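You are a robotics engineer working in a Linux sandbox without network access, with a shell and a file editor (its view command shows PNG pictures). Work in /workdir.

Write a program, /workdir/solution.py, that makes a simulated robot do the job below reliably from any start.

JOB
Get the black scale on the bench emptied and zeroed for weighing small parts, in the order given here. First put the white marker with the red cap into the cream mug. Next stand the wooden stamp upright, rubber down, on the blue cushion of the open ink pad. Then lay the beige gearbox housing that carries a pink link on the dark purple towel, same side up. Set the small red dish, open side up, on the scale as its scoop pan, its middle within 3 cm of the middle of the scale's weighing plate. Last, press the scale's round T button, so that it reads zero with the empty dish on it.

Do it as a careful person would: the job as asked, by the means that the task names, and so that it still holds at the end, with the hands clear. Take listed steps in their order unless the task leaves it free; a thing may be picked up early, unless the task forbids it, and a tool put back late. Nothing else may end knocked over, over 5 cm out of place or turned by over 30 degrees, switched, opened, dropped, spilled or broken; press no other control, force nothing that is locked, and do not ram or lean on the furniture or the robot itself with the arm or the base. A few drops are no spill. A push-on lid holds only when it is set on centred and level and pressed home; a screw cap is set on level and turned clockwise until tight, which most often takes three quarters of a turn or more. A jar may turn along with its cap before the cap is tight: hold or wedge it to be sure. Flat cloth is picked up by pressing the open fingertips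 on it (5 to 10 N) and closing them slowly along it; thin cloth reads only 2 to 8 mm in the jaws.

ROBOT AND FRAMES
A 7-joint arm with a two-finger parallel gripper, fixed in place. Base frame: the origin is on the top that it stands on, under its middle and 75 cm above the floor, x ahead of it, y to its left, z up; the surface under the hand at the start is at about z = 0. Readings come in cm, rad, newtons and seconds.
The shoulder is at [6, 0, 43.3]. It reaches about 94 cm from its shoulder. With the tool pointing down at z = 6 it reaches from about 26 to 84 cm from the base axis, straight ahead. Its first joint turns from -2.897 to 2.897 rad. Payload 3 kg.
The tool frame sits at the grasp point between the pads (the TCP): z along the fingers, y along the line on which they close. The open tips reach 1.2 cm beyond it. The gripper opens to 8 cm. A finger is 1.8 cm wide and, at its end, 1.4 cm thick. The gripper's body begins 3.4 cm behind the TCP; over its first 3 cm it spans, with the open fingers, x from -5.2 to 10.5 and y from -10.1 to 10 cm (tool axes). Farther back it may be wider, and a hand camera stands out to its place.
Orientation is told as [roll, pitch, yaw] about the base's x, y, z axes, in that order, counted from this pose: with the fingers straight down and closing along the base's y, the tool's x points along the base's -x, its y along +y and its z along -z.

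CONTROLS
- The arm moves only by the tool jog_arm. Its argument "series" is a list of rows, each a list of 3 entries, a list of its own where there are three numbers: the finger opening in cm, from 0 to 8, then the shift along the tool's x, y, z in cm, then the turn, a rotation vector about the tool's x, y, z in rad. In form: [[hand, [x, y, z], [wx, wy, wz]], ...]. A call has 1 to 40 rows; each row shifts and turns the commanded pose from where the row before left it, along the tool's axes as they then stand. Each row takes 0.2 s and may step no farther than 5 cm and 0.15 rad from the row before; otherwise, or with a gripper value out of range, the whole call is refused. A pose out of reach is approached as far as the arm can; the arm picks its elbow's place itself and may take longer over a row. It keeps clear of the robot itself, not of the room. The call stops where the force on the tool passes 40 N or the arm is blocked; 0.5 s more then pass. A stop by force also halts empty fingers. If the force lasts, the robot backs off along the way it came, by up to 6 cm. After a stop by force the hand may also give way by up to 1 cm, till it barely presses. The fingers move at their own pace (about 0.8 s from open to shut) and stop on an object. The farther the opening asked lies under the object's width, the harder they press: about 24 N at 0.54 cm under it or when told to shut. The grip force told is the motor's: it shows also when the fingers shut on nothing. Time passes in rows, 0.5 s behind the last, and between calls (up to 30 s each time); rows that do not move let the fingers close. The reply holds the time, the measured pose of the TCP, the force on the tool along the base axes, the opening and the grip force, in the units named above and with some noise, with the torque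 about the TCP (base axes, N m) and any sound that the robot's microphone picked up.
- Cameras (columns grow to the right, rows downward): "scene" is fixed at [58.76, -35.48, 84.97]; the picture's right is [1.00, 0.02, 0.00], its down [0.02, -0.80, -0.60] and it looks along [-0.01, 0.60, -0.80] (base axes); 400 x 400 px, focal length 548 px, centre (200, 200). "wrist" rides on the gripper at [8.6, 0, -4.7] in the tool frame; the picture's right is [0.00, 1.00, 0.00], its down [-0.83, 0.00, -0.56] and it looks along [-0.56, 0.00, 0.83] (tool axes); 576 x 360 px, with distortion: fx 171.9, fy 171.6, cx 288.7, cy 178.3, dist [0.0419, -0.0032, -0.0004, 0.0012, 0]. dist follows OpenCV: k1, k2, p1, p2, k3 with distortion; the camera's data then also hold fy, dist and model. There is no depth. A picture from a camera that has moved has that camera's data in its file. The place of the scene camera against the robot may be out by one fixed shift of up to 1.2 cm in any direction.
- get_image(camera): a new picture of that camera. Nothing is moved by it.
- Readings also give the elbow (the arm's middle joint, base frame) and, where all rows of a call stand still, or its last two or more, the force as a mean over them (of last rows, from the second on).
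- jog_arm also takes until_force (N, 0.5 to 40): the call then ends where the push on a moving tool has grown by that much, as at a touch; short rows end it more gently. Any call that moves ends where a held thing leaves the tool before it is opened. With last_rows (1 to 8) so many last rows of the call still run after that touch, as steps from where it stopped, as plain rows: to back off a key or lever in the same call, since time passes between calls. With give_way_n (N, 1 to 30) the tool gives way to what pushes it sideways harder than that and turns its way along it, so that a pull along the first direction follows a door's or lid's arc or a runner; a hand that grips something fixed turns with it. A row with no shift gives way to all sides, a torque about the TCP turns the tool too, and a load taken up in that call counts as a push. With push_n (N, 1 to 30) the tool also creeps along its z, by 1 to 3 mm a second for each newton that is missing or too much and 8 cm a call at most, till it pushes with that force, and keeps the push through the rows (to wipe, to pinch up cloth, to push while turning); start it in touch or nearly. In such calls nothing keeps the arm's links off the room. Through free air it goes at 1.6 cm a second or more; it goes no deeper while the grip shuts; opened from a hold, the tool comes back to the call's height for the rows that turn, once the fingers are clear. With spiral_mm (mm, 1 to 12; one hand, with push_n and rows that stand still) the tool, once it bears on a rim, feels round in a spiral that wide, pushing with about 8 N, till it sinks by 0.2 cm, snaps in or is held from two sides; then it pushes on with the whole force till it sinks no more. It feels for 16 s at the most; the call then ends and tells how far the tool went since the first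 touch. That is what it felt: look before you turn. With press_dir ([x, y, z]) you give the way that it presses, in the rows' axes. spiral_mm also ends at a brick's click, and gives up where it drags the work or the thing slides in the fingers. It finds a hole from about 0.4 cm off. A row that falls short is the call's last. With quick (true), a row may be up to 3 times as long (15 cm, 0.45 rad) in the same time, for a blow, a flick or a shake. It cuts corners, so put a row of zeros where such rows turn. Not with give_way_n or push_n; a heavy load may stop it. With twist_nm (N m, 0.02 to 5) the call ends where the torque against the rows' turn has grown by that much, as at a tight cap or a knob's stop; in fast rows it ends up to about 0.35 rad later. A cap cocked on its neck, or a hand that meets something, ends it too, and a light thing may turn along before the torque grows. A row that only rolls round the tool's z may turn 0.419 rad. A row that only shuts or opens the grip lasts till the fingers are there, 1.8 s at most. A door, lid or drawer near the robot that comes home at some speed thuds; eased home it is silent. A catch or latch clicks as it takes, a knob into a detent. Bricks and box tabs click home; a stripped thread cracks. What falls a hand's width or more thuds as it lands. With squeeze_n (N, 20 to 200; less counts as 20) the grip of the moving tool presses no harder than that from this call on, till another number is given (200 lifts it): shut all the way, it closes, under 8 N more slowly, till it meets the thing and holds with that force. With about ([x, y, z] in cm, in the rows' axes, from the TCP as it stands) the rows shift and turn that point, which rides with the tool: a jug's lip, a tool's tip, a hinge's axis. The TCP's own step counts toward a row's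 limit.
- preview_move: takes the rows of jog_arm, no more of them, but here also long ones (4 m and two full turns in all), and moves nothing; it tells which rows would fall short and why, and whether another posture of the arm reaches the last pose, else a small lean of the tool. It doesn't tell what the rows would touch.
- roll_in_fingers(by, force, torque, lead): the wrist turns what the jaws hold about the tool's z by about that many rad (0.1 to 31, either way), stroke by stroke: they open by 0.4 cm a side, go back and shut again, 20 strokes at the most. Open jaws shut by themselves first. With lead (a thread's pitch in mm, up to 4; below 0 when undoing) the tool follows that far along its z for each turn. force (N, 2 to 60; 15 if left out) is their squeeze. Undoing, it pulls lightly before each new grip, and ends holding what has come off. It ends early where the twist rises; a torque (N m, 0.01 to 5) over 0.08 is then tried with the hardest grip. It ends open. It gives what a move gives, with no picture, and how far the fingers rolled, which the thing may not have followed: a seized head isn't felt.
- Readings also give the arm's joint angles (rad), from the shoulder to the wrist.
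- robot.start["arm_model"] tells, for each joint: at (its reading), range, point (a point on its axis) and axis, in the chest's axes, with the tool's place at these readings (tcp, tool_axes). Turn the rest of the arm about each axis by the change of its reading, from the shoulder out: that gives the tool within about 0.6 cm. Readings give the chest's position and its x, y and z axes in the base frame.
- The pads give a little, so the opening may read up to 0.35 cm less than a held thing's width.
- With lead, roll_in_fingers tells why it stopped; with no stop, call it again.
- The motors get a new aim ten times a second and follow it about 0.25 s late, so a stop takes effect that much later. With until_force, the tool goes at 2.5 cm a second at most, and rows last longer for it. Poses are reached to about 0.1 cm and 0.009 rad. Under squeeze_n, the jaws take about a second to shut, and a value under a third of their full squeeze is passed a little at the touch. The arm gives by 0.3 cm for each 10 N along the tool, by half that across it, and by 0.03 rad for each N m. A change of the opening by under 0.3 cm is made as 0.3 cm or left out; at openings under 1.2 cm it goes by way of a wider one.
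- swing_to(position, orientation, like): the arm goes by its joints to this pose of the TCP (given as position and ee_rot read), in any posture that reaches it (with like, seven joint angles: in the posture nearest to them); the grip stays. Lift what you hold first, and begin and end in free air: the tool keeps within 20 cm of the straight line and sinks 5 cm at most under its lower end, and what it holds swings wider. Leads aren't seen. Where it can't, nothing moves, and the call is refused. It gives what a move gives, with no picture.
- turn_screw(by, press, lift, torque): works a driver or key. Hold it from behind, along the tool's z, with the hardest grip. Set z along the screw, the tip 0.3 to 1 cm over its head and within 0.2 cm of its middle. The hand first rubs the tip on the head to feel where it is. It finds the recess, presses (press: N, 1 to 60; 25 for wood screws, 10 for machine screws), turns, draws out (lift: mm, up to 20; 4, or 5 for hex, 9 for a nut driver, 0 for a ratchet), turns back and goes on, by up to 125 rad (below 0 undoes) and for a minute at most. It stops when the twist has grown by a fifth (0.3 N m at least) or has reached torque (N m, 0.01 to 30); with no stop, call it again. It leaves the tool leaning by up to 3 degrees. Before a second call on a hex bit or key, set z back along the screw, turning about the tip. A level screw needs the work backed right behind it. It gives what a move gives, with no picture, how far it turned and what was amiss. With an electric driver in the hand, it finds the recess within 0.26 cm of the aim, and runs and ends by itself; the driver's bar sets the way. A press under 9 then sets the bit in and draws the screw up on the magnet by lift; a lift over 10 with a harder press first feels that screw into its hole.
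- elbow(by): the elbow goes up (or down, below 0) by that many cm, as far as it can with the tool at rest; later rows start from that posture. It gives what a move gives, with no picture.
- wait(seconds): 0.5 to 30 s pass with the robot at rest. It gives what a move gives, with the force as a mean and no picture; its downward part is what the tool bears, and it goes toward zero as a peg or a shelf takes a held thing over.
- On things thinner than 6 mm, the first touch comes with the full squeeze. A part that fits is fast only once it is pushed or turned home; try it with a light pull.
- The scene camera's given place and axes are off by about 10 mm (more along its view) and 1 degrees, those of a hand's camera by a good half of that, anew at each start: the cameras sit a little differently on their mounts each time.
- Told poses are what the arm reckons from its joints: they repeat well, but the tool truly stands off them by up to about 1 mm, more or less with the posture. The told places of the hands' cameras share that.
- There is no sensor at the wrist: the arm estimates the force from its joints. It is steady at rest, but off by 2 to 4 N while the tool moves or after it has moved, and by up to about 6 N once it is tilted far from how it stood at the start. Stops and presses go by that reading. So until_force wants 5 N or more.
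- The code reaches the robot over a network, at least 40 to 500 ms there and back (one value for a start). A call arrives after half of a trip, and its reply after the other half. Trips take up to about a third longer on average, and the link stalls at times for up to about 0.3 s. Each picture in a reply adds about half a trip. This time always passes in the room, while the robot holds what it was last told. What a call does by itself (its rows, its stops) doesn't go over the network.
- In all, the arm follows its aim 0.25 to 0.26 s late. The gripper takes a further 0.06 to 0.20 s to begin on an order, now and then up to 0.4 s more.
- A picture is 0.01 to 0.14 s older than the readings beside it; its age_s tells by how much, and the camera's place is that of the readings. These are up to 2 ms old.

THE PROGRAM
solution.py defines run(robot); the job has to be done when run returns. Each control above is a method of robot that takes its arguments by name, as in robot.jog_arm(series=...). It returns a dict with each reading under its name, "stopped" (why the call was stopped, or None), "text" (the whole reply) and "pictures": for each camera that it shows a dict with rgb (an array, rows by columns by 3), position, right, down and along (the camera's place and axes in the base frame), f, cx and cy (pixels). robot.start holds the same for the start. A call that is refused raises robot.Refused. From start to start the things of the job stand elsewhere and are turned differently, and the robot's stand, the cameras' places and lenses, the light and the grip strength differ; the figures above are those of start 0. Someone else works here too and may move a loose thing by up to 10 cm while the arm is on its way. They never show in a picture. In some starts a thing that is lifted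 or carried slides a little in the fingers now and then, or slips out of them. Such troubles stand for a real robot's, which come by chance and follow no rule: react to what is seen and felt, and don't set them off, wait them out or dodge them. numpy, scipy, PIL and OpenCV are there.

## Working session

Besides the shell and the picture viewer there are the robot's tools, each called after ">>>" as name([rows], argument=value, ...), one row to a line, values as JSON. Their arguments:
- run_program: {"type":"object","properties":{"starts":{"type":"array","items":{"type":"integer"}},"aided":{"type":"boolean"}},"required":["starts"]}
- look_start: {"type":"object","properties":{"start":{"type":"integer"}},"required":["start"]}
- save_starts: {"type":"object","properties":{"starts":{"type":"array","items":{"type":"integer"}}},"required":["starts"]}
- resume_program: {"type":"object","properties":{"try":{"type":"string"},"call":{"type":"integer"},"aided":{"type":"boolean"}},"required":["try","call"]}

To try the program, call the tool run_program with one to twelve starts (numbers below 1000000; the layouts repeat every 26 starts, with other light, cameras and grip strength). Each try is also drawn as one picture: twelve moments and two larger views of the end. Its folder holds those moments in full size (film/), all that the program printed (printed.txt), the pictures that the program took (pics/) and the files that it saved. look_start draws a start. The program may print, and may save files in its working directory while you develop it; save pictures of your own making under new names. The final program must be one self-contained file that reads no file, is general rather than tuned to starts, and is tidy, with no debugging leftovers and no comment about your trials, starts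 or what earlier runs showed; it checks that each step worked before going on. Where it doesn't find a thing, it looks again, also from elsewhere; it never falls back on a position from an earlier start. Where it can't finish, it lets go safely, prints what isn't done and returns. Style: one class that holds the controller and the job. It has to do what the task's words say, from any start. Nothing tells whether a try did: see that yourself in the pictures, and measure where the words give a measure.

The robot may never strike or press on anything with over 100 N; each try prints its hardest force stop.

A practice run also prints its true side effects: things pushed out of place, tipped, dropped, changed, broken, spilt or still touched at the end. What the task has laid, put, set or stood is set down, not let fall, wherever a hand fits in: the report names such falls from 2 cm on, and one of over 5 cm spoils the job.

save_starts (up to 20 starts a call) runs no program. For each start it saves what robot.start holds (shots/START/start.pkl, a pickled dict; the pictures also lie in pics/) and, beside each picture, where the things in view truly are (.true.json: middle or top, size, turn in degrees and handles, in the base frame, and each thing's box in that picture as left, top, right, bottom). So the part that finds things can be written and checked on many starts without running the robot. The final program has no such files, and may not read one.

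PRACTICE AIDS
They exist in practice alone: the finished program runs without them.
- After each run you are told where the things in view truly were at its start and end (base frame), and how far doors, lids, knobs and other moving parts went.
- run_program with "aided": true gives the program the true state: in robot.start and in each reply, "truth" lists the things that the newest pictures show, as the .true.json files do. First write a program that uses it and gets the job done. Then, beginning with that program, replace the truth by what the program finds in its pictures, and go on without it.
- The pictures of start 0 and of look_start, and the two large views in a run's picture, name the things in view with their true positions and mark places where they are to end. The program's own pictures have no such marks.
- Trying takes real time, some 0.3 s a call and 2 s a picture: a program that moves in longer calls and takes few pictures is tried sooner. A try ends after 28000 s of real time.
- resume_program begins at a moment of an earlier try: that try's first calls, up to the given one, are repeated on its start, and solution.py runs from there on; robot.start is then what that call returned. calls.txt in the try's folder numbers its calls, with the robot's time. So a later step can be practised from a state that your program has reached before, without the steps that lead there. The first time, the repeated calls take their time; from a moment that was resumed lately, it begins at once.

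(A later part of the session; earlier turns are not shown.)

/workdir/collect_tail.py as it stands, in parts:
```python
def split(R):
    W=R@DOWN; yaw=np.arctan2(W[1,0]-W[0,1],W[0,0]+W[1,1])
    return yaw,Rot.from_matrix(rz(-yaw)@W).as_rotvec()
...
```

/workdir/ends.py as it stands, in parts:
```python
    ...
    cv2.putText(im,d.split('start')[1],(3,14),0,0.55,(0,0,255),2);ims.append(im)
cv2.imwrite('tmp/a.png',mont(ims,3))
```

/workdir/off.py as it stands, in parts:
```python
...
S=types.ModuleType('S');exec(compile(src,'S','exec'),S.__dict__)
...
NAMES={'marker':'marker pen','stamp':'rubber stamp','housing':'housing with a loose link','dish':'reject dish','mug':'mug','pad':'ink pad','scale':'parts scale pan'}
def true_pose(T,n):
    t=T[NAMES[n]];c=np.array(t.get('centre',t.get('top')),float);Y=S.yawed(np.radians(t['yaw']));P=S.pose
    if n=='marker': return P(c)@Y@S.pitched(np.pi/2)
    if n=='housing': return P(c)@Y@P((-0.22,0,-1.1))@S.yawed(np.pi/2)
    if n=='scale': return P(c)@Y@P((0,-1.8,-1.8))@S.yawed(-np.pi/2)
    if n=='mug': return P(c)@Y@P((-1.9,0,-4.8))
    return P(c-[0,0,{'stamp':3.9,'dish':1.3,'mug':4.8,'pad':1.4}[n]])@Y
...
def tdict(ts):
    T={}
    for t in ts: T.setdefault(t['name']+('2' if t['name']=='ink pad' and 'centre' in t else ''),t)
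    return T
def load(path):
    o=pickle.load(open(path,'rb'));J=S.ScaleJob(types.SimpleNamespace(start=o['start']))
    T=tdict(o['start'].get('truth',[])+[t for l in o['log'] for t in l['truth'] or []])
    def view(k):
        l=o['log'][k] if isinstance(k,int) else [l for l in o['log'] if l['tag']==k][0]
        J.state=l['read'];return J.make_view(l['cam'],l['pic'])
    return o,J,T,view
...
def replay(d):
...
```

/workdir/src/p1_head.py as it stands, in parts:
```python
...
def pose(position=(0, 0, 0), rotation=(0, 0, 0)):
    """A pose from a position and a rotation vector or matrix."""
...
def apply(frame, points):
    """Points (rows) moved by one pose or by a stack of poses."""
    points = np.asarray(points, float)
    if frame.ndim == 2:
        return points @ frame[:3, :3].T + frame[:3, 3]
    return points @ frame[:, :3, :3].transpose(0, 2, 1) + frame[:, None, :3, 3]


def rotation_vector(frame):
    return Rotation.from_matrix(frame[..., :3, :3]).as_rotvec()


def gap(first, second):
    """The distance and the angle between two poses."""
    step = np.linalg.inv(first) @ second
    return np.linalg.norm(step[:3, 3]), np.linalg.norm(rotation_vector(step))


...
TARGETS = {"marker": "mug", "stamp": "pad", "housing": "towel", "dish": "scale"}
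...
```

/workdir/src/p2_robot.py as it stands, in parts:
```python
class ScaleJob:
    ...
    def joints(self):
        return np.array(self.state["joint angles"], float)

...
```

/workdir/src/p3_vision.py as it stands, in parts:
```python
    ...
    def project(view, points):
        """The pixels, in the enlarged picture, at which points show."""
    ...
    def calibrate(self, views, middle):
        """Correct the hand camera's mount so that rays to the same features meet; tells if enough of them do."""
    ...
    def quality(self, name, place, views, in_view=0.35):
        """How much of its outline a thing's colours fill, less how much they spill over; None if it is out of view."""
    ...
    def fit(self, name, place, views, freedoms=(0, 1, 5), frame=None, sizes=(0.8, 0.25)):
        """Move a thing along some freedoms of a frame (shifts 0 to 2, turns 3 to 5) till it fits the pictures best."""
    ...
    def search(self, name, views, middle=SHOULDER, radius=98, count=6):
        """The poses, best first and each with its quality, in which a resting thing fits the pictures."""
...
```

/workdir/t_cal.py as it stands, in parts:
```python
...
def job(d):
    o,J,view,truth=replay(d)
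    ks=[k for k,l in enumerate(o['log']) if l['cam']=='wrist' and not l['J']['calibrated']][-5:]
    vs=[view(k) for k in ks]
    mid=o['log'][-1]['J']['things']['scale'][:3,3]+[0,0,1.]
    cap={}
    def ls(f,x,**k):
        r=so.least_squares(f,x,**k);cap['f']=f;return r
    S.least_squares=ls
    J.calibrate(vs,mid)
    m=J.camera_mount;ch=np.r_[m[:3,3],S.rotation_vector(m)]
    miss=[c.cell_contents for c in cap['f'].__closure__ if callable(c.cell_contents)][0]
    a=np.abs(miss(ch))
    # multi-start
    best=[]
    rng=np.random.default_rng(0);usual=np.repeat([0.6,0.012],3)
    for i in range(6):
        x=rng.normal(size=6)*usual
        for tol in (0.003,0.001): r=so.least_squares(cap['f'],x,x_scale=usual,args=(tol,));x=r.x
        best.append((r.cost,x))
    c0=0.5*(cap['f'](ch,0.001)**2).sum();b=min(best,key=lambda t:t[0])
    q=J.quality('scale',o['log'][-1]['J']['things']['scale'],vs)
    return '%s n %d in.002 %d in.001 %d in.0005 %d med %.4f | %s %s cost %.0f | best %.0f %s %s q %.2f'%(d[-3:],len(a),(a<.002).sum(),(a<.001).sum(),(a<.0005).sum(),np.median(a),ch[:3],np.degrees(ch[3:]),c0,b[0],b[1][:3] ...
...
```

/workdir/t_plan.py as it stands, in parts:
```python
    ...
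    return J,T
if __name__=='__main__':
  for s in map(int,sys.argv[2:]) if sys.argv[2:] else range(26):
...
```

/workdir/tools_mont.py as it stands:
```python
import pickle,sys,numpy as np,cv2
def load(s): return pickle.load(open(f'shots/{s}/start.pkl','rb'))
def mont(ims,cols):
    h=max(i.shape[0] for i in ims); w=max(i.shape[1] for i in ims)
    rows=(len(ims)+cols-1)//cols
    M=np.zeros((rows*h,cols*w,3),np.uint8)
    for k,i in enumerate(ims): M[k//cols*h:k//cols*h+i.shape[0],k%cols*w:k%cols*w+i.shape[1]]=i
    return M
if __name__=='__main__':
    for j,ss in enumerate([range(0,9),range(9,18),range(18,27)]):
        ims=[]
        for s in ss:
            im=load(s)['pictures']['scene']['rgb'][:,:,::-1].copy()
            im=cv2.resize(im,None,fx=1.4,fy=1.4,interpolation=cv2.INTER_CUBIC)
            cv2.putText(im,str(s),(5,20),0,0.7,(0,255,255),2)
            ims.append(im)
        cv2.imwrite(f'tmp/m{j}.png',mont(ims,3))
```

```bash
cd /workdir && python3 - <<'E'
import json
for t in json.load(open('shots/121/pics/000_scene.true.json')) if isinstance(json.load(open('shots/121/pics/000_scene.true.json')),list) else json.load(open('shots/121/pics/000_scene.true.json')).get('things'):
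    if any(w in t['name'] for w in ('marker','stamp','housing with','scale','mug')): print({k:v for k,v in t.items() if k!='box'})
E
cat > t_cal4.py <<'E'
from off import *
import scipy.optimize as so
d=sys.argv[1]
o,J,view,truth=replay(d)
def cal(ks,tests):
    vs=[]
    for k in ks:
        view(1);v=view(k,restore=False);vs.append(v)
    mid=o['log'][-1]['J']['things']['scale'][:3,3]+[0,0,1.]
    cap={}
    def ls(f,x,**k):
        r=so.least_squares(f,x,**k);cap['f']=f;return r
    S.least_squares=ls
    J.calibrate(vs,mid)
    m=J.camera_mount;ch0=np.r_[m[:3,3],S.rotation_vector(m)]
    miss=[c.cell_contents for c in cap['f'].__closure__ if callable(c.cell_contents)][0]
    pairs=[c.cell_contents for c in miss.__closure__ if isinstance(c.cell_contents,list)][0]
    for ch in [ch0]+tests:
      a=miss(ch)[1:]
      print(ks,len(a),(abs(a)<.002).sum(),np.median(abs(a)).round(4),ch[:3],np.degrees(ch[3:]),0.5*(cap['f'](ch,0.001)**2).sum())
      i=0
      for (p,q),pr in zip(S.combinations(ks,2),pairs):
        n=len(pr[1]);b=a[i:i+n];i+=n
        if n>5: print('  ',p,q,n,(abs(b)<.002).sum(),np.percentile(b*1000,[10,25,50,75,90]))
cal([1,2,3,4,5,6,21,25],[np.r_[-0.48,-0.02,1.26,np.radians([-0.01,-0.64,0.58])]])
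E
python3 t_cal4.py runs/014_start121
```

```text
{'name': 'marker pen', 'centre': [67.0, 16.2, 2.7], 'size': [13.5, 2.0, 1.8], 'yaw': 180.0, 'tilt': 0, 'foot_top_z': [1.8, 3.6]}
{'name': 'mug', 'centre': [47.4, 3.3, 4.8], 'size': [11.6, 7.8, 9.5], 'yaw': 158.0, 'tilt': 0, 'foot_top_z': [0.0, 9.5], 'handles': [[42.5, 5.3, 5.6]]}
{'name': 'rubber stamp', 'centre': [70.7, 26.9, 5.7], 'size': [6.2, 3.2, 7.8], 'yaw': 167.0, 'tilt': 0, 'foot_top_z': [1.8, 9.6], 'handles': [[70.7, 26.9, 7.9]]}
{'name': 'housing with a loose link', 'centre': [62.8, 25.4, 2.9], 'size': [5.7, 12.0, 2.2], 'yaw': 180.0, 'tilt': 0, 'foot_top_z': [1.8, 4.0]}
{'name': 'parts scale pan', 'top': [67.0, 22.7, 1.8], 'size': [14.6, 14.0], 'yaw': 180.0}
{'name': 'parts scale tare button', 'centre': [61.5, 33.1, 1.9], 'handles': [[61.5, 33.1, 2.1]], 'moves': 'slides', 'axis': [0.0, 0.0, -1.0], 'now': -0.0, 'shut_open': [0.0, 0.2]}
[1, 2, 3, 4, 5, 6, 21, 25] 897 546 0.0015 [-0.67  0.06  1.5 ] [ 0.06  0.17 -0.53] 761.802901817742
   1 2 81 71 [-1.7  -0.93 -0.48  0.1   1.  ]
   1 3 28 25 [-0.44  0.14  0.85  1.21  1.56]
   1 4 7 5 [-0.67  0.38  0.5   0.8   3.28]
   1 5 66 52 [-2.47 -1.87 -1.21 -0.25  1.02]
   1 6 28 0 [2.61 3.2  3.62 3.95 4.93]
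   1 21 16 12 [-1.94  0.31  0.63  1.76  2.25]
   1 25 53 46 [-0.68 -0.35 -0.    0.39  1.09]
   2 3 33 31 [-0.84 -0.2   0.21  0.63  1.62]
   2 4 8 5 [-2.79 -1.22  0.09  0.74 12.15]
   2 5 49 26 [-2.62 -2.21 -1.55 -0.87  1.02]
   2 6 21 2 [1.9  2.58 3.09 3.45 4.25]
   2 21 19 12 [-3.03 -1.03 -0.03  0.87  2.71]
   2 25 40 31 [-2.49 -1.65 -0.29  0.27  1.11]
   3 4 12 3 [ 1.06  2.29  2.98  5.87 13.7 ]
   3 5 30 18 [-2.15  0.63  1.47  2.63  8.99]
   3 6 14 1 [1.44 4.71 5.08 5.87 6.38]
   3 21 15 1 [ 2.52  2.83  3.16  4.87 17.42]
   3 25 63 36 [-1.1   0.37  1.13  2.97  4.37]
   4 5 22 7 [-31.61  -2.23   0.92   5.46  26.76]
   4 6 33 31 [-0.6  -0.13  0.37  1.21  1.66]
   4 21 49 35 [-1.65 -0.64  0.14  1.84  5.65]
   4 25 13 11 [-0.88 -0.02  0.94  1.44  2.79]
   5 6 57 5 [-0.23  3.21  4.21  4.83 26.26]
   5 21 20 8 [-12.31  -0.95   0.88   6.35  10.02]
   5 25 29 17 [-2.18 -1.84 -0.26  1.65 11.3 ]
   6 21 51 32 [-3.12 -1.06 -0.09  0.71  8.28]
   6 25 18 8 [0.12 0.62 2.21 3.55 4.28]
   21 25 22 15 [-1.7  -1.3   0.96  2.1   4.34]
[1, 2, 3, 4, 5, 6, 21, 25] 897 254 0.0039 [-0.48 -0.02  1.26] [-0.01 -0.64  0.58] 1199.868969659276
   1 2 81 58 [-1.09  0.49  1.36  1.9   2.72]
   1 3 28 1 [3.74 4.37 5.12 5.46 5.74]
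   1 4 7 1 [1.95 2.13 2.19 3.63 7.17]
   1 5 66 63 [-0.84 -0.23  0.3   0.82  1.7 ]
   1 6 28 5 [1.71 2.12 2.44 3.02 3.83]
   1 21 16 0 [3.72 5.95 6.39 7.25 7.95]
   1 25 53 1 [3.27 3.64 3.9  4.31 4.69]
   2 3 33 0 [3.59 4.51 4.83 5.33 6.23]
   2 4 8 0 [ 3.06  3.28  5.11  6.05 17.24]
   2 5 49 25 [0.49 1.06 1.99 2.83 4.29]
   2 6 21 1 [2.12 3.34 3.85 4.12 5.06]
   2 21 19 0 [ 4.11  6.64  7.9   8.73 10.61]
   2 25 40 3 [2.73 4.43 4.89 5.2  6.2 ]
   3 4 12 0 [ 2.43  3.16  5.34  6.64 14.96]
   3 5 30 2 [ 1.09  3.89  4.7   5.88 12.45]
   3 6 14 1 [2.02 5.8  8.03 8.6  9.07]
   3 21 15 0 [ 5.02  5.9   7.29  9.24 22.61]
   3 25 63 5 [3.13 3.95 4.53 5.43 6.31]
   4 5 22 4 [-29.04  -0.71   2.9    7.13  29.32]
   4 6 33 2 [2.76 3.13 3.56 4.37 4.79]
   4 21 49 30 [-0.47  0.49  1.01  2.14  5.46]
   4 25 13 10 [-1.31 -0.34  1.19  1.57  3.22]
   5 6 57 5 [-2.77  2.78  4.3   4.85 21.94]
   5 21 20 0 [-8.91  3.26  5.48  9.33 11.18]
   5 25 29 21 [-1.2  -0.85 -0.1   1.55 12.29]
   6 21 51 1 [ 2.38  4.66  5.45  6.15 13.55]
   6 25 18 4 [1.29 1.77 3.26 4.46 5.29]
   21 25 22 11 [-0.1   0.49  2.45  3.56  5.83]
```

```bash
cd /workdir && cat > t_cal5.py <<'E'
from off import *
import scipy.optimize as so
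def pairs_of(d,ks=None):
    o,J,view,truth=replay(d)
    ks=ks or [k for k,l in enumerate(o['log']) if l['cam']=='wrist' and not l['J']['calibrated']][-6:]
    vs=[]
    for k in ks:
        view(ks[0]);v=view(k,restore=False);vs.append(v)
    mid=o['log'][-1]['J']['things']['scale'][:3,3]+[0,0,1.]
    cap={}
    def ls(f,x,**k):
        r=so.least_squares(f,x,**k);cap['f']=f;return r
    S.least_squares=ls
    J.calibrate(vs,mid)
    m=J.camera_mount;ch0=np.r_[m[:3,3],S.rotation_vector(m)]
    miss=[c.cell_contents for c in cap['f'].__closure__ if callable(c.cell_contents)][0]
    pairs=[c.cell_contents for c in miss.__closure__ if isinstance(c.cell_contents,list)][0]
    assert len(pairs)==len(ks)*(len(ks)-1)//2
    return ks,pairs,ch0,mid,o
def bend(r,l):
    f=r[:,:2]/r[:,2:];s=(f**2).sum(1,keepdims=True);f=f*(1+l[0]+l[1]*s)*(1,1+l[2]);r=np.c_[f,np.ones(len(f))];return r/np.linalg.norm(r,axis=1,keepdims=True)
def solve(ks,pairs,ch0,mid,lens=False,perview=0):
    idx=list(S.combinations(range(len(ks)),2))
    def misses(x):
        m=S.pose(x[:3],x[3:6]);out=[]
        P=[S.pose(x[9+6*i:12+6*i],x[12+6*i:15+6*i]) for i in range(len(ks))]
        for (i,j),(ta,ra,tb,rb) in zip(idx,pairs):
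            a,b=ta@m@P[i],tb@m@P[j]
            n=np.cross(bend(ra,x[6:9])@a[:3,:3].T,bend(rb,x[6:9])@b[:3,:3].T)
            span=np.linalg.norm(a[:3,3]-mid)+np.linalg.norm(b[:3,3]-mid)
            out.append(n@(b-a)[:3,3]/np.linalg.norm(n,axis=1)/span)
        return np.concatenate(out)
    us=np.r_[np.repeat([0.6,0.012],3),np.array([0.01,0.005,0.005])*(1 if lens else 1e-4),np.tile(np.repeat([0.1,0.002],3),len(ks))*(perview or 1e-4)]
    x=np.r_[ch0,np.zeros(len(us)-6)]
    for tol in (0.003,0.001):
        def res(x):
            m=misses(x)/tol;return np.r_[np.sign(m)*np.sqrt(np.log1p(m**2)),x/us]
        r=so.least_squares(res,x,x_scale=us,max_nfev=40);x=r.x
    a=abs(misses(x));print('cost %.0f med %.4f in %d/%d'%(r.cost,np.median(a),(a<.002).sum(),len(a)),x[:3],np.degrees(x[3:6]),x[6:9]*100)
    if perview:
        for k,p in zip(ks,x[9:].reshape(-1,6)): print('   ',k,p[:3],np.degrees(p[3:]))
if __name__=='__main__':
    ks,pairs,ch0,mid,o=pairs_of(sys.argv[1],eval(sys.argv[2]))
    solve(ks,pairs,ch0,mid);solve(ks,pairs,ch0,mid,True);solve(ks,pairs,ch0,mid,False,1)
    for k in ks: print(k,np.array(o['log'][k]['read']['joint angles']),o['log'][k]['pic']['f'])
E
python3 t_cal5.py runs/014_start121 "[1,2,3,4,5,6,21,25]"; python3 t_cal5.py runs/014_start122 None
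```

```text
cost 762 med 0.0015 in 546/897 [-0.67  0.06  1.5 ] [ 0.06  0.17 -0.53] [-0. -0.  0.]
cost 748 med 0.0013 in 568/897 [-0.65  0.18  1.21] [ 0.36  0.11 -0.58] [-1.39 -0.83  0.19]
cost 500 med 0.0005 in 717/897 [-0.54  0.29  0.83] [-0.14 -0.12 -0.38] [-0.  0. -0.]
    1 [-0.04  0.01 -0.02] [ 0.   -0.07  0.06]
    2 [ 0.    0.04 -0.05] [-0.02 -0.02  0.04]
    3 [-0.14  0.13  0.05] [-0.07 -0.04 -0.07]
    4 [ 0.05 -0.05  0.04] [ 0.04  0.14 -0.01]
    5 [-0.07 -0.12 -0.1 ] [ 0.09 -0.07 -0.15]
    6 [0.09 0.07 0.02] [-0.    0.08  0.04]
    21 [0.09 0.01 0.04] [-0.04  0.11 -0.05]
    25 [-0.   -0.08  0.06] [-0.   -0.12  0.12]
1 [ 0.41  0.6  -0.02  1.82  0.01  0.72  0.57] 171.9
2 [ 0.35  0.46  0.12  2.   -0.09  0.59  0.05] 171.9
3 [ 0.42  0.45 -0.13  2.4  -0.74 -0.14 -0.85] 171.9
4 [-0.08  0.74  0.46  1.49 -0.34  1.09 -1.43] 171.9
5 [ 0.16  0.58  0.07  2.12 -1.51 -0.05 -1.68] 171.9
6 [-0.14  0.74  0.69  1.74 -0.58  0.89 -2.66] 171.9
21 [ 0.34  0.61 -0.09  1.84  0.09  0.69 -2.94] 171.9
25 [ 0.88  0.68 -0.65  1.92  0.59  0.75 -0.13] 171.9
cost 152 med 0.0008 in 190/257 [-0.05  0.   -0.83] [ 0.49 -0.46 -0.64] [0. 0. 0.]
cost 150 med 0.0008 in 190/257 [-0.07  0.05 -0.56] [ 0.59 -0.42 -0.61] [0.73 0.26 0.21]
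cost 137 med 0.0007 in 204/257 [ 0.02  0.11 -0.72] [ 0.61 -0.68 -0.09] [-0.  0. -0.]
    1 [ 0.    0.01 -0.01] [ 0.01 -0.07 -0.03]
    2 [-0.05 -0.08 -0.  ] [-0.08 -0.05  0.03]
    3 [-0.03  0.02  0.05] [ 0.03  0.01 -0.06]
    4 [ 0.04  0.07 -0.01] [-0.02  0.14  0.09]
    5 [ 0.02 -0.02  0.02] [ 0.05 -0.07  0.  ]
    6 [ 0.02  0.01 -0.08] [ 0.03  0.01 -0.05]
1 [ 0.55  0.58 -0.17  1.87  0.14  0.7   0.89] 171.9
2 [ 0.39  0.51  0.02  1.91 -0.02  0.61  0.01] 171.9
3 [ 0.3   0.48 -0.04  2.36 -0.54 -0.1  -1.04] 171.9
4 [-0.04  0.81  0.35  1.32 -0.27  1.16 -1.48] 171.9
5 [ 0.18  0.61  0.    2.1  -1.19 -0.07 -1.96] 171.9
6 [-0.15  0.77  0.64  1.65 -0.56  0.91 -2.68] 171.9
```

```bash
cd /workdir && cat > t_cal6.py <<'E'
from off import *
from multiprocessing import Pool
def job(d):
    o,J,view,truth=replay(d)
    ks=[k for k,l in enumerate(o['log']) if l['cam']=='wrist' and not l['J']['calibrated']][-5:]
    kk=ks[-1]+1
    vs=[]
    for k in ks:
        view(kk);vs.append(view(k,restore=False))
    th=o['log'][kk]['J']['things'];t=time.time()
    dz=[]
    for n in ('scale','marker','stamp','housing'):
        dz.append(J.fit(n,th[n],vs,(0,1,2,5))[2,3]-th[n][2,3] if n in th else np.nan)
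    return '%s %s %.1fs'%(d[-3:],np.array(dz),time.time()-t)
with Pool(2) as p:
    for s in p.map(job,sys.argv[1:]): print(s)
E
python3 t_cal6.py runs/013_start* runs/014_start*
```

```text
104 [-0.26  0.11  0.08 -0.02] 1.1s
105 [-0.13  0.04  0.1  -0.06] 1.1s
106 [-0.38  0.01  0.06 -0.07] 1.1s
107 [-0.6  -0.11 -0.19 -0.24] 1.2s
108 [-0.47 -0.03 -0.06 -0.01] 1.2s
109 [-0.3   0.05  0.   -0.13] 1.0s
110 [-0.27  0.04  0.   -0.15] 1.3s
111 [-0.17  0.19  0.13  0.08] 1.3s
112 [-0.24  0.08  0.   -0.07] 1.4s
113 [-0.23  0.13  0.07 -0.01] 1.0s
114 [-0.69 -0.13 -0.17 -0.33] 1.1s
115 [-0.22  0.07  0.07 -0.04] 1.2s
116 [-0.46  0.02 -0.1  -0.2 ] 1.1s
117 [-0.47 -0.1  -0.11 -0.24] 1.0s
118 [-0.41  0.   -0.01 -0.21] 1.3s
119 [-0.32  0.07  0.   -0.11] 1.3s
120 [-0.18  0.05  0.01 -0.05] 1.3s
121 [0.8  0.69 0.87 0.69] 1.4s
122 [-0.42  0.    0.   -0.1 ] 1.0s
123 [-0.44  0.09 -0.13 -0.14] 1.0s
124 [-0.29  0.06  0.03 -0.14] 1.0s
125 [-0.01  0.23  0.17  0.09] 1.4s
126 [0.01 0.31 0.22 0.13] 0.9s
127 [-0.37 -0.01 -0.   -0.22] 0.9s
```

```bash
cd /workdir && cat tab.py | head -20; cat > t_cal7.py <<'E'
"prepare calibration data: pairs + truth + evaluation views"
from t_cal5 import *
import json
from multiprocessing import Pool
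def truth_of(s):
    ts=[]
    for c in ('scene','wrist'):
        j=json.load(open(f'shots/{s%26}/pics/000_{c}.true.json'));ts+=j if isinstance(j,list) else j['things']
    return tdict(ts)
def job(d):
    ks,pairs,ch0,mid,o=pairs_of(d)
    pickle.dump((ks,pairs,ch0,mid),open('tmp/pairs%s.pkl'%d[-3:],'wb'));return d
if __name__=='__main__':
  with Pool(2) as p: print(p.map(job,sys.argv[1:]))
E
python3 t_cal7.py runs/013_start* runs/014_start* >/dev/null; ls tmp/pairs* | wc -l; grep -c . runs/014_start122/trace.txt; grep -E "^(locate|pick|put)|pic " runs/014_start122/trace.txt | head -60 | tr '\n' ';'
```

```text
import json,pickle,numpy as np
def truth(s):
    T={}
    for c in ['wrist','scene']:
        for t in json.load(open(f'shots/{s}/pics/000_{c}.true.json'))['things']: T[t['name']]=t
    return T
if __name__=='__main__':
  names=set()
  for s in range(40):
    T=truth(s); d=pickle.load(open(f'shots/{s}/start.pkl','rb'))
    names|=set(T)
    def f(n):
        t=T.get(n)
        if not t: return '-'
        p=t.get('centre',t.get('top'))
        return '%5.1f %5.1f %4.1f %4d'%(*p,t.get('yaw',0))
    print(s,'|'.join(f(n) for n in ['marker pen','rubber stamp','housing with a loose link','parts scale pan','mug','ink pad','reject dish']),T['microfibre towel']['centre'], T['parts scale tare button']['centre'] if 'parts scale tare button' in T else None)
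  print(names)
  for s in range(40):
    d=pickle.load(open(f'shots/{s}/start.pkl','rb')); T=truth(s)
24
288
locate scale;   pic 0 scene #1;   pic 1 wrist #3;   pic 2 wrist #5;   pic 3 wrist #7;   pic 4 wrist #9;   pic 5 wrist #11;   pic 6 wrist #13;locate mug;   pic 7 scene #14;   pic 8 wrist #19;   pic 9 wrist #21;locate pad;   pic 10 scene #22;   pic 11 wrist #24;   pic 12 wrist #26;locate dish;   pic 13 scene #27;   pic 14 wrist #29;   pic 15 wrist #31;pick marker;   pic 16 wrist #33;   pic 17 wrist #35;   pic 18 wrist #40;put marker mug;   pic 19 wrist #44;   pic 20 wrist #52;   pic 21 wrist #54;pick stamp;   pic 22 wrist #56;   pic 23 wrist #58;   pic 24 wrist #63;put stamp pad;   pic 25 wrist #66;locate stamp;   pic 26 wrist #74;   pic 27 wrist #76;locate towel;   pic 28 scene #77;   pic 29 wrist #82;   pic 30 wrist #84;pick housing;   pic 31 wrist #86;   pic 32 wrist #88;   pic 33 wrist #93;put housing towel;   pic 34 wrist #97;locate housing;   pic 35 wrist #105;   pic 36 wrist #107;pick dish;   pic 37 wrist #109;   pic 38 wrist #111;   pic 39 wrist #116;put dish scale;   pic 40 wrist #120;locate dish;   pic 41 wrist #129;   pic 42 wrist #131;   pic 43 wrist #133;
```

```bash
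cd /workdir && cat > t_cal8.py <<'E'
"ray observations of things with true places"
from t_cal7 import *
def job(d):
    s=int(d[-3:]);T=truth_of(s);o,J,view,truth=replay(d);obs=[];done=set();cnt={}
    for k,l in enumerate(o['log']):
        tag=l['tag']
        if l['cam']!='wrist' or not l['J']['calibrated']: continue
        n=tag.split('/')[0].split(':')[1] if ':' in tag else None
        if tag.startswith('put'): n=S.TARGETS[n] if '/' not in tag and n in ('marker','stamp') else None
        elif not tag.startswith(('locate','pick')): n=None
        if n not in NAMES or n=='scale' or n in l['J']['handled'] or NAMES[n] not in T: continue
        v=view(k);t=true_pose(T,n)
        p=J.fit(n,t,[v],sizes=(0.8,0.3))
        if (J.quality(n,p,[v]) or 0)<0.6 or S.gap(p,t)[0]>2.5: continue
        ref={'marker':(0,0,0),'stamp':(0,0,3),'housing':(0,0,1.5),'dish':(0,0,1.8),'mug':(0,0,6),'pad':(0,0,1.4)}[n]
        ray=(S.apply(p,ref)-v.pose[:3,3])@v.pose[:3,:3]
        obs.append((n,tag,J.camera_offset@v.told,ray,S.apply(t,ref)))
    pickle.dump((obs,o['log'][-1]['J']['camera_mount']),open('tmp/obs%s.pkl'%d[-3:],'wb'));return len(obs)
if __name__=='__main__':
  with Pool(2) as p: print(p.map(job,sys.argv[1:]))
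E
time python3 t_cal8.py runs/013_start* runs/014_start*
cat > t_cal9.py <<'E'
from off import *
def errors(obs,m):
    out=[]
    for n,tag,told,ray,t in obs:
        c=told@m;r=c[:3,:3]@ray;p=c[:3,3]+r*(t[2]-c[2,3])/r[2];out.append((p-t)[:2])
    return np.array(out)
if __name__=='__main__':
  E={}
  for s in range(104,128):
    obs,m=pickle.load(open(f'tmp/obs{s}.pkl','rb'));e=errors(obs,m);a=np.linalg.norm(e,axis=1)
    pk=[x for x,ob in zip(a,obs) if ob[1].startswith('pick')]
    print(s,len(a),'med %.2f p80 %.2f pick med %.2f'%(np.median(a),np.percentile(a,80),np.median(pk)),'mean',e.mean(0))
    for x,ob in zip(e,obs): E.setdefault((ob[0],ob[1][:3]),[]).append(x)
  for k,v in E.items(): print(k,len(v),np.median(v,0),np.median(np.linalg.norm(v,axis=1)).round(2))
E
python3 t_cal9.py
```

```text
[12, 16, 14, 14, 14, 16, 15, 15, 14, 13, 16, 14, 12, 16, 14, 11, 14, 23, 15, 13, 15, 15, 14, 14]
104 12 med 0.17 p80 0.24 pick med 0.18 mean [-0.   -0.08]
105 16 med 0.19 p80 0.22 pick med 0.16 mean [ 0.05 -0.09]
106 14 med 0.17 p80 0.24 pick med 0.15 mean [-0.14  0.03]
107 14 med 0.19 p80 0.29 pick med 0.17 mean [-0.12 -0.07]
108 14 med 0.13 p80 0.21 pick med 0.13 mean [-0.03 -0.04]
109 16 med 0.13 p80 0.27 pick med 0.17 mean [-0.14 -0.04]
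110 15 med 0.14 p80 0.20 pick med 0.17 mean [-0.01  0.07]
111 15 med 0.09 p80 0.19 pick med 0.17 mean [-0.05 -0.03]
112 14 med 0.16 p80 0.22 pick med 0.21 mean [-0.11 -0.07]
113 13 med 0.14 p80 0.19 pick med 0.15 mean [-0.    0.02]
114 16 med 0.16 p80 0.24 pick med 0.15 mean [-0.14  0.02]
115 14 med 0.20 p80 0.29 pick med 0.18 mean [-0.17  0.11]
116 12 med 0.14 p80 0.20 pick med 0.14 mean [-0.06 -0.07]
117 16 med 0.11 p80 0.18 pick med 0.10 mean [-0.11 -0.  ]
118 14 med 0.11 p80 0.13 pick med 0.11 mean [-0.02 -0.03]
119 11 med 0.14 p80 0.18 pick med 0.14 mean [-0.09 -0.01]
120 14 med 0.12 p80 0.18 pick med 0.12 mean [-0.05 -0.01]
121 23 med 0.33 p80 0.77 pick med 0.32 mean [ 0.  -0.1]
122 15 med 0.09 p80 0.23 pick med 0.08 mean [-0.03  0.07]
123 13 med 0.10 p80 0.26 pick med 0.12 mean [ 0.03 -0.01]
124 15 med 0.11 p80 0.17 pick med 0.11 mean [-0.04 -0.02]
125 15 med 0.15 p80 0.36 pick med 0.14 mean [-0.07  0.19]
126 14 med 0.17 p80 0.33 pick med 0.19 mean [-0.01  0.12]
127 14 med 0.09 p80 0.14 pick med 0.07 mean [0.03 0.02]
('mug', 'loc') 51 [-0.08  0.09] 0.2
('pad', 'loc') 48 [-0.06 -0.04] 0.12
('marker', 'pic') 52 [-0.04 -0.09] 0.15
('stamp', 'pic') 46 [-0.09 -0.01] 0.17
('pad', 'put') 12 [-0.11 -0.03] 0.18
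('housing', 'pic') 46 [ 0.   -0.02] 0.09
('dish', 'pic') 44 [-0.04  0.03] 0.22
('mug', 'put') 8 [-0.09 -0.01] 0.22
('dish', 'loc') 36 [-0.04 -0.01] 0.09
('marker', 'loc') 6 [ 0.22 -0.02] 0.32
real	0m20.331s
user	0m33.876s
sys	0m2.804s
```

```bash
cd /workdir && python3 t_cal6.py runs/013_start* runs/014_start* > tmp/dz.txt; cat > t_cal10.py <<'E'
from t_cal9 import *
import scipy.optimize as so,re
from multiprocessing import Pool
DZ={int(l[:3]):np.median([float(x) for x in re.search(r'\[(.*)\]',l).group(1).split()][1:]) for l in open('tmp/dz.txt')}
def solve(s,level=0,perview=0,first=True,weight=0,usual=(0.6,0.6,0.6,0.012,0.012,0.012),last=0.001):
    ks,pairs,ch0,mid=pickle.load(open(f'tmp/pairs{s}.pkl','rb'));obs,m0=pickle.load(open(f'tmp/obs{s}.pkl','rb'))
    idx=list(S.combinations(range(len(ks)),2));told=[pairs[0][0]]+[p[2] for p in pairs[:5]]
    keep=[(ij,p) for ij,p in zip(idx,pairs) if first or ij[0]>0]
    target=np.mean([(t@m0)[2,3] for t in told[1:]])-DZ[s]
    w=np.concatenate([np.full(len(p[1]),1/np.sqrt(1+len(p[1])/weight) if weight else 1) for ij,p in keep])
    def misses(x):
        m=S.pose(x[:3],x[3:6]);out=[]
        C=[t@m@(S.pose(x[6+6*i:9+6*i],x[9+6*i:12+6*i]) if perview else np.eye(4)) for i,t in enumerate(told)]
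        for (i,j),(ta,ra,tb,rb) in keep:
            a,b=C[i],C[j]
            n=np.cross(ra@a[:3,:3].T,rb@b[:3,:3].T)
            span=np.linalg.norm(a[:3,3]-mid)+np.linalg.norm(b[:3,3]-mid)
            out.append(n@(b-a)[:3,3]/np.linalg.norm(n,axis=1)/span)
        return np.concatenate(out),np.mean([(t@m)[2,3] for t in told[1:]])-target
    us=np.r_[usual,np.tile(np.repeat([0.06,0.0012],3),len(ks))*perview] if perview else np.array(usual)
    x=np.zeros(len(us))
    for tol in (0.01,0.003,last):
        def res(x):
            m,h=misses(x);m=m/tol;return np.r_[w*np.sign(m)*np.sqrt(np.log1p(m**2)),x/us,h/level if level else 0]
        x=so.least_squares(res,x,x_scale=us,max_nfev=30).x
    a=np.linalg.norm(errors(obs,S.pose(x[:3],x[3:6])),axis=1)
    return np.median(a),np.percentile(a,80)
def f(a): return solve(a[0],**a[1])
if __name__=='__main__':
  with Pool(2) as p:
    for cfg in eval(sys.argv[1]):
        t=time.time();r=np.array(p.map(f,[(s,cfg) for s in range(104,128)]))
        print(cfg,'mean med %.3f p80 %.3f | worst %.2f %.2f | 121:'%(*r.mean(0),*r.max(0)),r[17],'%.1fs'%((time.time()-t)/12))
E
python3 t_cal10.py "[dict(first=False),dict(),dict(level=.03,first=False),dict(level=.03),dict(level=.01),dict(weight=10),dict(weight=10,level=.03),dict(weight=4,level=.03),dict(perview=1),dict(perview=1,level=.03),dict(level=.03,last=0.002),dict(level=.03,last=0.002,weight=10)]"
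```

```text
{'first': False} mean med 0.152 p80 0.247 | worst 0.30 0.78 | 121: [0.3  0.78] 0.1s
{} mean med 0.144 p80 0.235 | worst 0.28 0.58 | 121: [0.28 0.58] 0.2s
{'level': 0.03, 'first': False} mean med 0.148 p80 0.233 | worst 0.28 0.58 | 121: [0.28 0.58] 0.1s
{'level': 0.03} mean med 0.144 p80 0.230 | worst 0.28 0.58 | 121: [0.28 0.58] 0.2s
{'level': 0.01} mean med 0.144 p80 0.232 | worst 0.28 0.58 | 121: [0.28 0.58] 0.2s
{'weight': 10} mean med 0.148 p80 0.230 | worst 0.38 0.63 | 121: [0.38 0.63] 0.2s
{'weight': 10, 'level': 0.03} mean med 0.147 p80 0.234 | worst 0.34 0.65 | 121: [0.34 0.65] 0.2s
{'weight': 4, 'level': 0.03} mean med 0.147 p80 0.235 | worst 0.34 0.66 | 121: [0.34 0.66] 0.1s
{'perview': 1} mean med 0.171 p80 0.281 | worst 0.34 0.68 | 121: [0.34 0.68] 5.7s
{'perview': 1, 'level': 0.03} mean med 0.150 p80 0.246 | worst 0.33 0.68 | 121: [0.33 0.68] 5.0s
{'level': 0.03, 'last': 0.002} mean med 0.143 p80 0.230 | worst 0.28 0.58 | 121: [0.28 0.58] 0.2s
{'level': 0.03, 'last': 0.002, 'weight': 10} mean med 0.145 p80 0.233 | worst 0.31 0.62 | 121: [0.31 0.62] 0.1s
```

```bash
cd /workdir && cat > t_cal11.py <<'E'
from t_cal9 import *
import scipy.optimize as so
for s in map(int,sys.argv[1:]):
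    obs,m0=pickle.load(open(f'tmp/obs{s}.pkl','rb'))
    us=np.repeat([0.6,0.012],3)
    r=so.least_squares(lambda x:np.r_[errors(obs,S.pose(x[:3],x[3:])).ravel()/0.15,x/us],np.zeros(6),x_scale=us,loss='soft_l1');x=r.x
    print(s,x[:3],np.degrees(x[3:]),'| run',m0[:3,3],np.degrees(S.rotation_vector(m0)))
    if len(sys.argv)<4:
      for ob,e,e0 in zip(obs,errors(obs,S.pose(x[:3],x[3:])),errors(obs,m0)): print('  ',ob[0],ob[1],e,e0,ob[2][:3,3])
E
python3 t_cal11.py 121; python3 t_cal11.py $(seq 104 127)
```

```text
121 [-0.93  0.69  2.56] [ 2.13  1.11 -1.18] | run [-0.57  0.48  0.37] [ 0.05  0.02 -0.9 ]
   mug locate:mug [-0.56  0.05] [-0.83  0.1 ] [59.17  0.72 28.9 ]
   mug locate:mug [0.22 0.41] [0.32 0.59] [47.38 -6.96 28.83]
   pad locate:pad [-0.09 -0.16] [-0.11 -0.05] [ 64.9  -18.46  25.51]
   pad locate:pad [-0.16 -0.07] [-0.01 -0.11] [57.39 -7.73 25.65]
   dish locate:dish [ 0.08 -0.08] [0.14 0.03] [28.63 16.5  27.11]
   dish locate:dish [0.07 0.04] [-0.04  0.16] [40.76 13.82 25.11]
   marker pick:marker [ 0.12 -0.23] [-0.01 -0.28] [68.71 15.43 23.13]
   marker pick:marker [ 0.19 -0.18] [ 0.34 -0.36] [68.68 15.28 14.69]
   marker locate:marker [-0.06 -0.14] [-0.26 -0.17] [76.93 15.79 24.18]
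   marker locate:marker [0.   0.02] [0.39 0.15] [63.27  6.44 26.92]
   marker pick:marker [ 0.09 -0.23] [ 0.23 -0.14] [65.63 16.21 23.2 ]
   marker pick:marker [-0.01 -0.39] [-0.2 -0.1] [65.64 16.15 14.27]
   marker locate:marker [-0.05 -0.23] [ 0.14 -0.18] [57.24 15.91 24.21]
   marker locate:marker [-0.01  0.03] [0.37 0.18] [62.41  6.45 26.92]
   marker pick:marker [ 0.13 -0.22] [-0.02 -0.36] [68.8  16.17 23.12]
   marker locate:marker [-0.   -0.16] [-0.16 -0.2 ] [76.72 16.01 24.19]
   marker locate:marker [-0.06 -0.01] [0.31 0.12] [63.51  6.34 26.86]
   marker pick:marker [ 0.06 -0.13] [ 0.19 -0.26] [70.62 15.94 21.69]
   marker pick:marker [0.2  0.01] [ 0.39 -0.36] [70.73 16.09 13.17]
   mug put:marker [-0.22 -0.18] [-0.41 -1.39] [57.83 10.43 23.3 ]
   mug locate:mug [-0.17 -0.17] [-0.7  -1.54] [60.4  12.82 24.26]
   mug locate:mug [ 0.27 -0.04] [-0.5   0.78] [ 55.7  -12.3   28.89]
   mug locate:mug [-0.04 -0.1 ] [0.53 0.97] [36.63 -8.56 28.97]
104 [-0.02 -0.48 -0.1 ] [-0.19  0.18 -0.06] | run [ 0.03 -0.52 -0.15] [-0.38 -0.02 -0.33]
105 [0.04 0.35 0.81] [-0.02  0.33 -0.22] | run [0.13 0.15 0.32] [-0.7   0.17 -1.14]
106 [ 0.01 -0.09 -0.02] [ 0.15 -0.06 -0.52] | run [ 0.01  0.04 -0.32] [ 0.23 -0.03 -0.33]
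107 [-0.22  0.14 -0.52] [-0.4   0.23 -0.29] | run [-0.26  0.29 -0.68] [ 0.    0.48 -0.34]
108 [-0.23  0.08  0.49] [-0.57 -0.14 -0.06] | run [-0.37  0.15  0.68] [-0.44  0.28 -0.44]
109 [ 0.26 -0.19 -0.05] [-1.01  0.14 -0.22] | run [ 0.31  0.05 -0.09] [-0.52  0.11  0.19]
110 [ 0.4   0.38 -0.05] [-0.02  0.22  0.17] | run [ 0.42  0.49 -0.1 ] [ 0.18  0.12 -0.15]
111 [-0.54 -0.2   0.3 ] [0.07 0.83 0.3 ] | run [-0.48 -0.1   0.18] [0.27 0.67 0.81]
112 [-0.46 -0.06  0.53] [-0.06  0.12 -0.09] | run [-0.4   0.22  0.41] [ 0.56 -0.06  0.17]
113 [ 0.1  -0.17  0.32] [-0.19  0.01  0.13] | run [ 0.06 -0.16  0.03] [-0.5   0.12 -0.07]
114 [ 0.53 -0.48 -0.03] [-0.02 -0.06 -0.05] | run [ 0.69 -0.25  0.04] [ 0.45 -0.34 -0.12]
115 [-0.07 -0.04  0.44] [0.14 0.17 0.  ] | run [-0.26  0.09  0.24] [ 0.11  0.72 -0.2 ]
116 [0.06 0.   0.31] [-0.11  0.52  0.13] | run [-0.08 -0.09 -0.14] [-0.44  0.78  0.1 ]
117 [ 0.4 -0.5  1.5] [ 0.03 -0.06 -0.37] | run [ 0.52 -0.44  1.52] [ 0.23 -0.36 -0.2 ]
118 [-0.62  0.08  0.84] [-0.39 -0.43 -0.16] | run [-0.55  0.22  0.89] [-0.07 -0.47 -0.2 ]
119 [ 0.08 -0.19  0.47] [-0.07  0.04 -0.31] | run [-0.05 -0.04  0.2 ] [ 0.07  0.41 -0.95]
120 [-0.12  0.08  0.64] [-0.05  0.62  0.17] | run [-0.08  0.13  0.87] [ 0.14  0.77 -0.25]
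121 [-0.93  0.69  2.56] [ 2.13  1.11 -1.18] | run [-0.57  0.48  0.37] [ 0.05  0.02 -0.9 ]
122 [-0.15 -0.18 -0.56] [ 0.26 -0.28 -0.2 ] | run [-0.07 -0.03 -0.78] [ 0.46 -0.36 -0.84]
123 [ 0.01 -0.36 -0.25] [ 0.25  0.15 -0.08] | run [ 0.12 -0.39 -0.63] [-0.14 -0.07 -0.36]
124 [0.2  0.09 1.09] [-0.04  0.64  0.12] | run [0.24 0.15 0.91] [0.02 0.59 0.02]
125 [-0.1   0.51 -0.36] [ 0.4   0.37 -0.76] | run [-0.15  0.63 -1.1 ] [0.13 0.45 0.02]
126 [0.02 0.37 0.21] [0.38 0.21 0.15] | run [-0.24  0.51 -0.51] [ 0.21  0.94 -0.33]
127 [-0.11  0.33  1.32] [-0.23  0.46  0.29] | run [-0.06  0.37  1.36] [-0.07  0.22  0.52]
```

```bash
cd /workdir && python3 - <<'E'
import pickle,numpy as np,glob
for s in list(range(0,8))+[121]:
    d=pickle.load(open(f'shots/{s}/start.pkl','rb'));p=d['pictures']['wrist'];q=d['pictures']['scene']
    print(s,p['f'],p['fy'],p['cx'],p['cy'],p['dist'],q['f'],d['joint angles'])
d=pickle.load(open('shots/121/start.pkl','rb'));print({k:v for k,v in d['pictures']['wrist'].items() if k!='rgb'})
E
python3 - <<'E'
import sys;sys.path.insert(0,'/workdir');import os;os.chdir('/workdir')
from off import *
ims=[]
for s in (121,122,117,125):
    d=glob.glob(f'runs/01*_start{s}')[0];o,J,view,truth=replay(d)
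    k=[k for k,l in enumerate(o['log']) if l['tag'].startswith('locate:mug') and l['cam']=='wrist'][0]
    v=view(k);im=cv2.resize(v.rgb[:,:,::-1],None,fx=2,fy=2,interpolation=cv2.INTER_CUBIC)
    for pts in v.hidden: cv2.polylines(im,[cv2.convexHull(J.project(v,pts).astype(np.int32))],True,(0,255,0),1)
    ims.append(im[400:,100:1050])
cv2.imwrite('tmp/a.png',np.vstack(ims))
E
```

```text
0 171.9 171.6 288.7 178.3 [ 0.0419 -0.0032 -0.0004  0.0012  0.    ] 548.3 [-0.031, -0.372, -0.293, 2.7, -0.147, 0.805, -0.204]
1 171.9 171.6 288.7 178.3 [ 0.0419 -0.0032 -0.0004  0.0012  0.    ] 356.9 [0.127, -0.26, 0.026, 2.717, 0.01, 0.684, 0.145]
2 171.9 171.6 288.7 178.3 [ 0.0419 -0.0032 -0.0004  0.0012  0.    ] 387.0 [0.899, 0.047, -0.002, 2.299, 0.0, 0.796, 0.897]
3 171.9 171.6 288.7 178.3 [ 0.0419 -0.0032 -0.0004  0.0012  0.    ] 387.1 [0.075, -0.253, -0.312, 2.578, -0.106, 0.808, -0.155]
4 171.9 171.6 288.7 178.3 [ 0.0419 -0.0032 -0.0004  0.0012  0.    ] 358.4 [0.391, -0.023, 0.005, 2.386, 0.0, 0.777, 0.396]
5 171.9 171.6 288.7 178.3 [ 0.0419 -0.0032 -0.0004  0.0012  0.    ] 417.3 [1.489, -0.106, -0.574, 2.265, -0.07, 0.967, 0.956]
6 171.9 171.6 288.7 178.3 [ 0.0419 -0.0032 -0.0004  0.0012  0.    ] 389.4 [0.759, 0.016, 0.007, 2.295, 0.0, 0.831, 0.766]
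7 171.9 171.6 288.7 178.3 [ 0.0419 -0.0032 -0.0004  0.0012  0.    ] 432.2 [0.646, 0.068, 0.003, 2.337, -0.002, 0.735, 0.649]
121 171.9 171.6 288.7 178.3 [ 0.0419 -0.0032 -0.0004  0.0012  0.    ] 409.7 [0.515, -0.211, 0.049, 2.375, 0.017, 0.977, 0.559]
{'position': array([36.74, 25.28, 45.46]), 'right': array([0.0048, 1.    , 0.002 ]), 'down': array([ 0.8295, -0.0052,  0.5584]), 'along': array([ 0.5585, -0.0011, -0.8295]), 'f': 171.9, 'cx': 288.7, 'cy': 178.3, 'fy': 171.6, 'dist': array([ 0.0419, -0.0032, -0.0004,  0.0012,  0.    ]), 'model': 'radial', 'age_s': 0.124}
```

View /workdir/tmp/a.png

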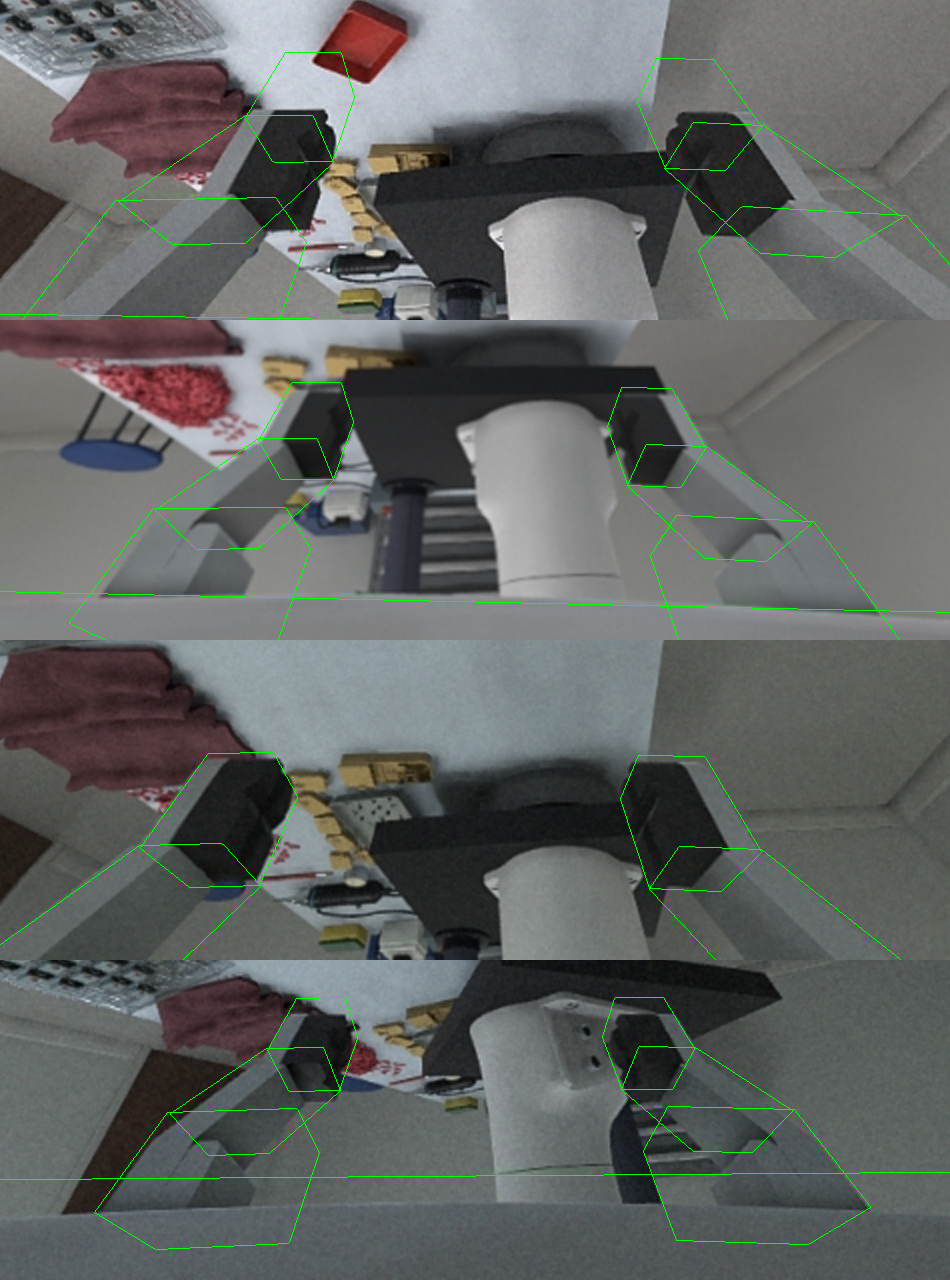

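```bash
cd /workdir && cat > t_pad.py <<'E'
from off import *
ims=[];D={}
for s in range(104,128):
    d=glob.glob(f'runs/01[34]_start{s}')[0];o,J,view,truth=replay(d)
    ks=[k for k,l in enumerate(o['log']) if l['cam']=='wrist' and not l['J']['calibrated']][-5:]
    vs=[view(k) for k in ks]
    val=np.array([v.image.max(2) for v in vs]);D[s]=val[:,420:,200:960].astype(np.float16)
    m=np.sort(val,0)[-2]
    im=np.clip(m[430:650,280:870]*300,0,255).astype(np.uint8);im=cv2.resize(im,None,fx=.6,fy=.6,interpolation=cv2.INTER_AREA)
    im=cv2.cvtColor(im,cv2.COLOR_GRAY2BGR);cv2.putText(im,str(s),(150,14),0,0.45,(0,255,255),1);ims.append(im)
pickle.dump(D,open('tmp/padval.pkl','wb'))
cv2.imwrite('tmp/a.png',mont(ims,4))
E
python3 t_pad.py
```

```text
(no output)
```

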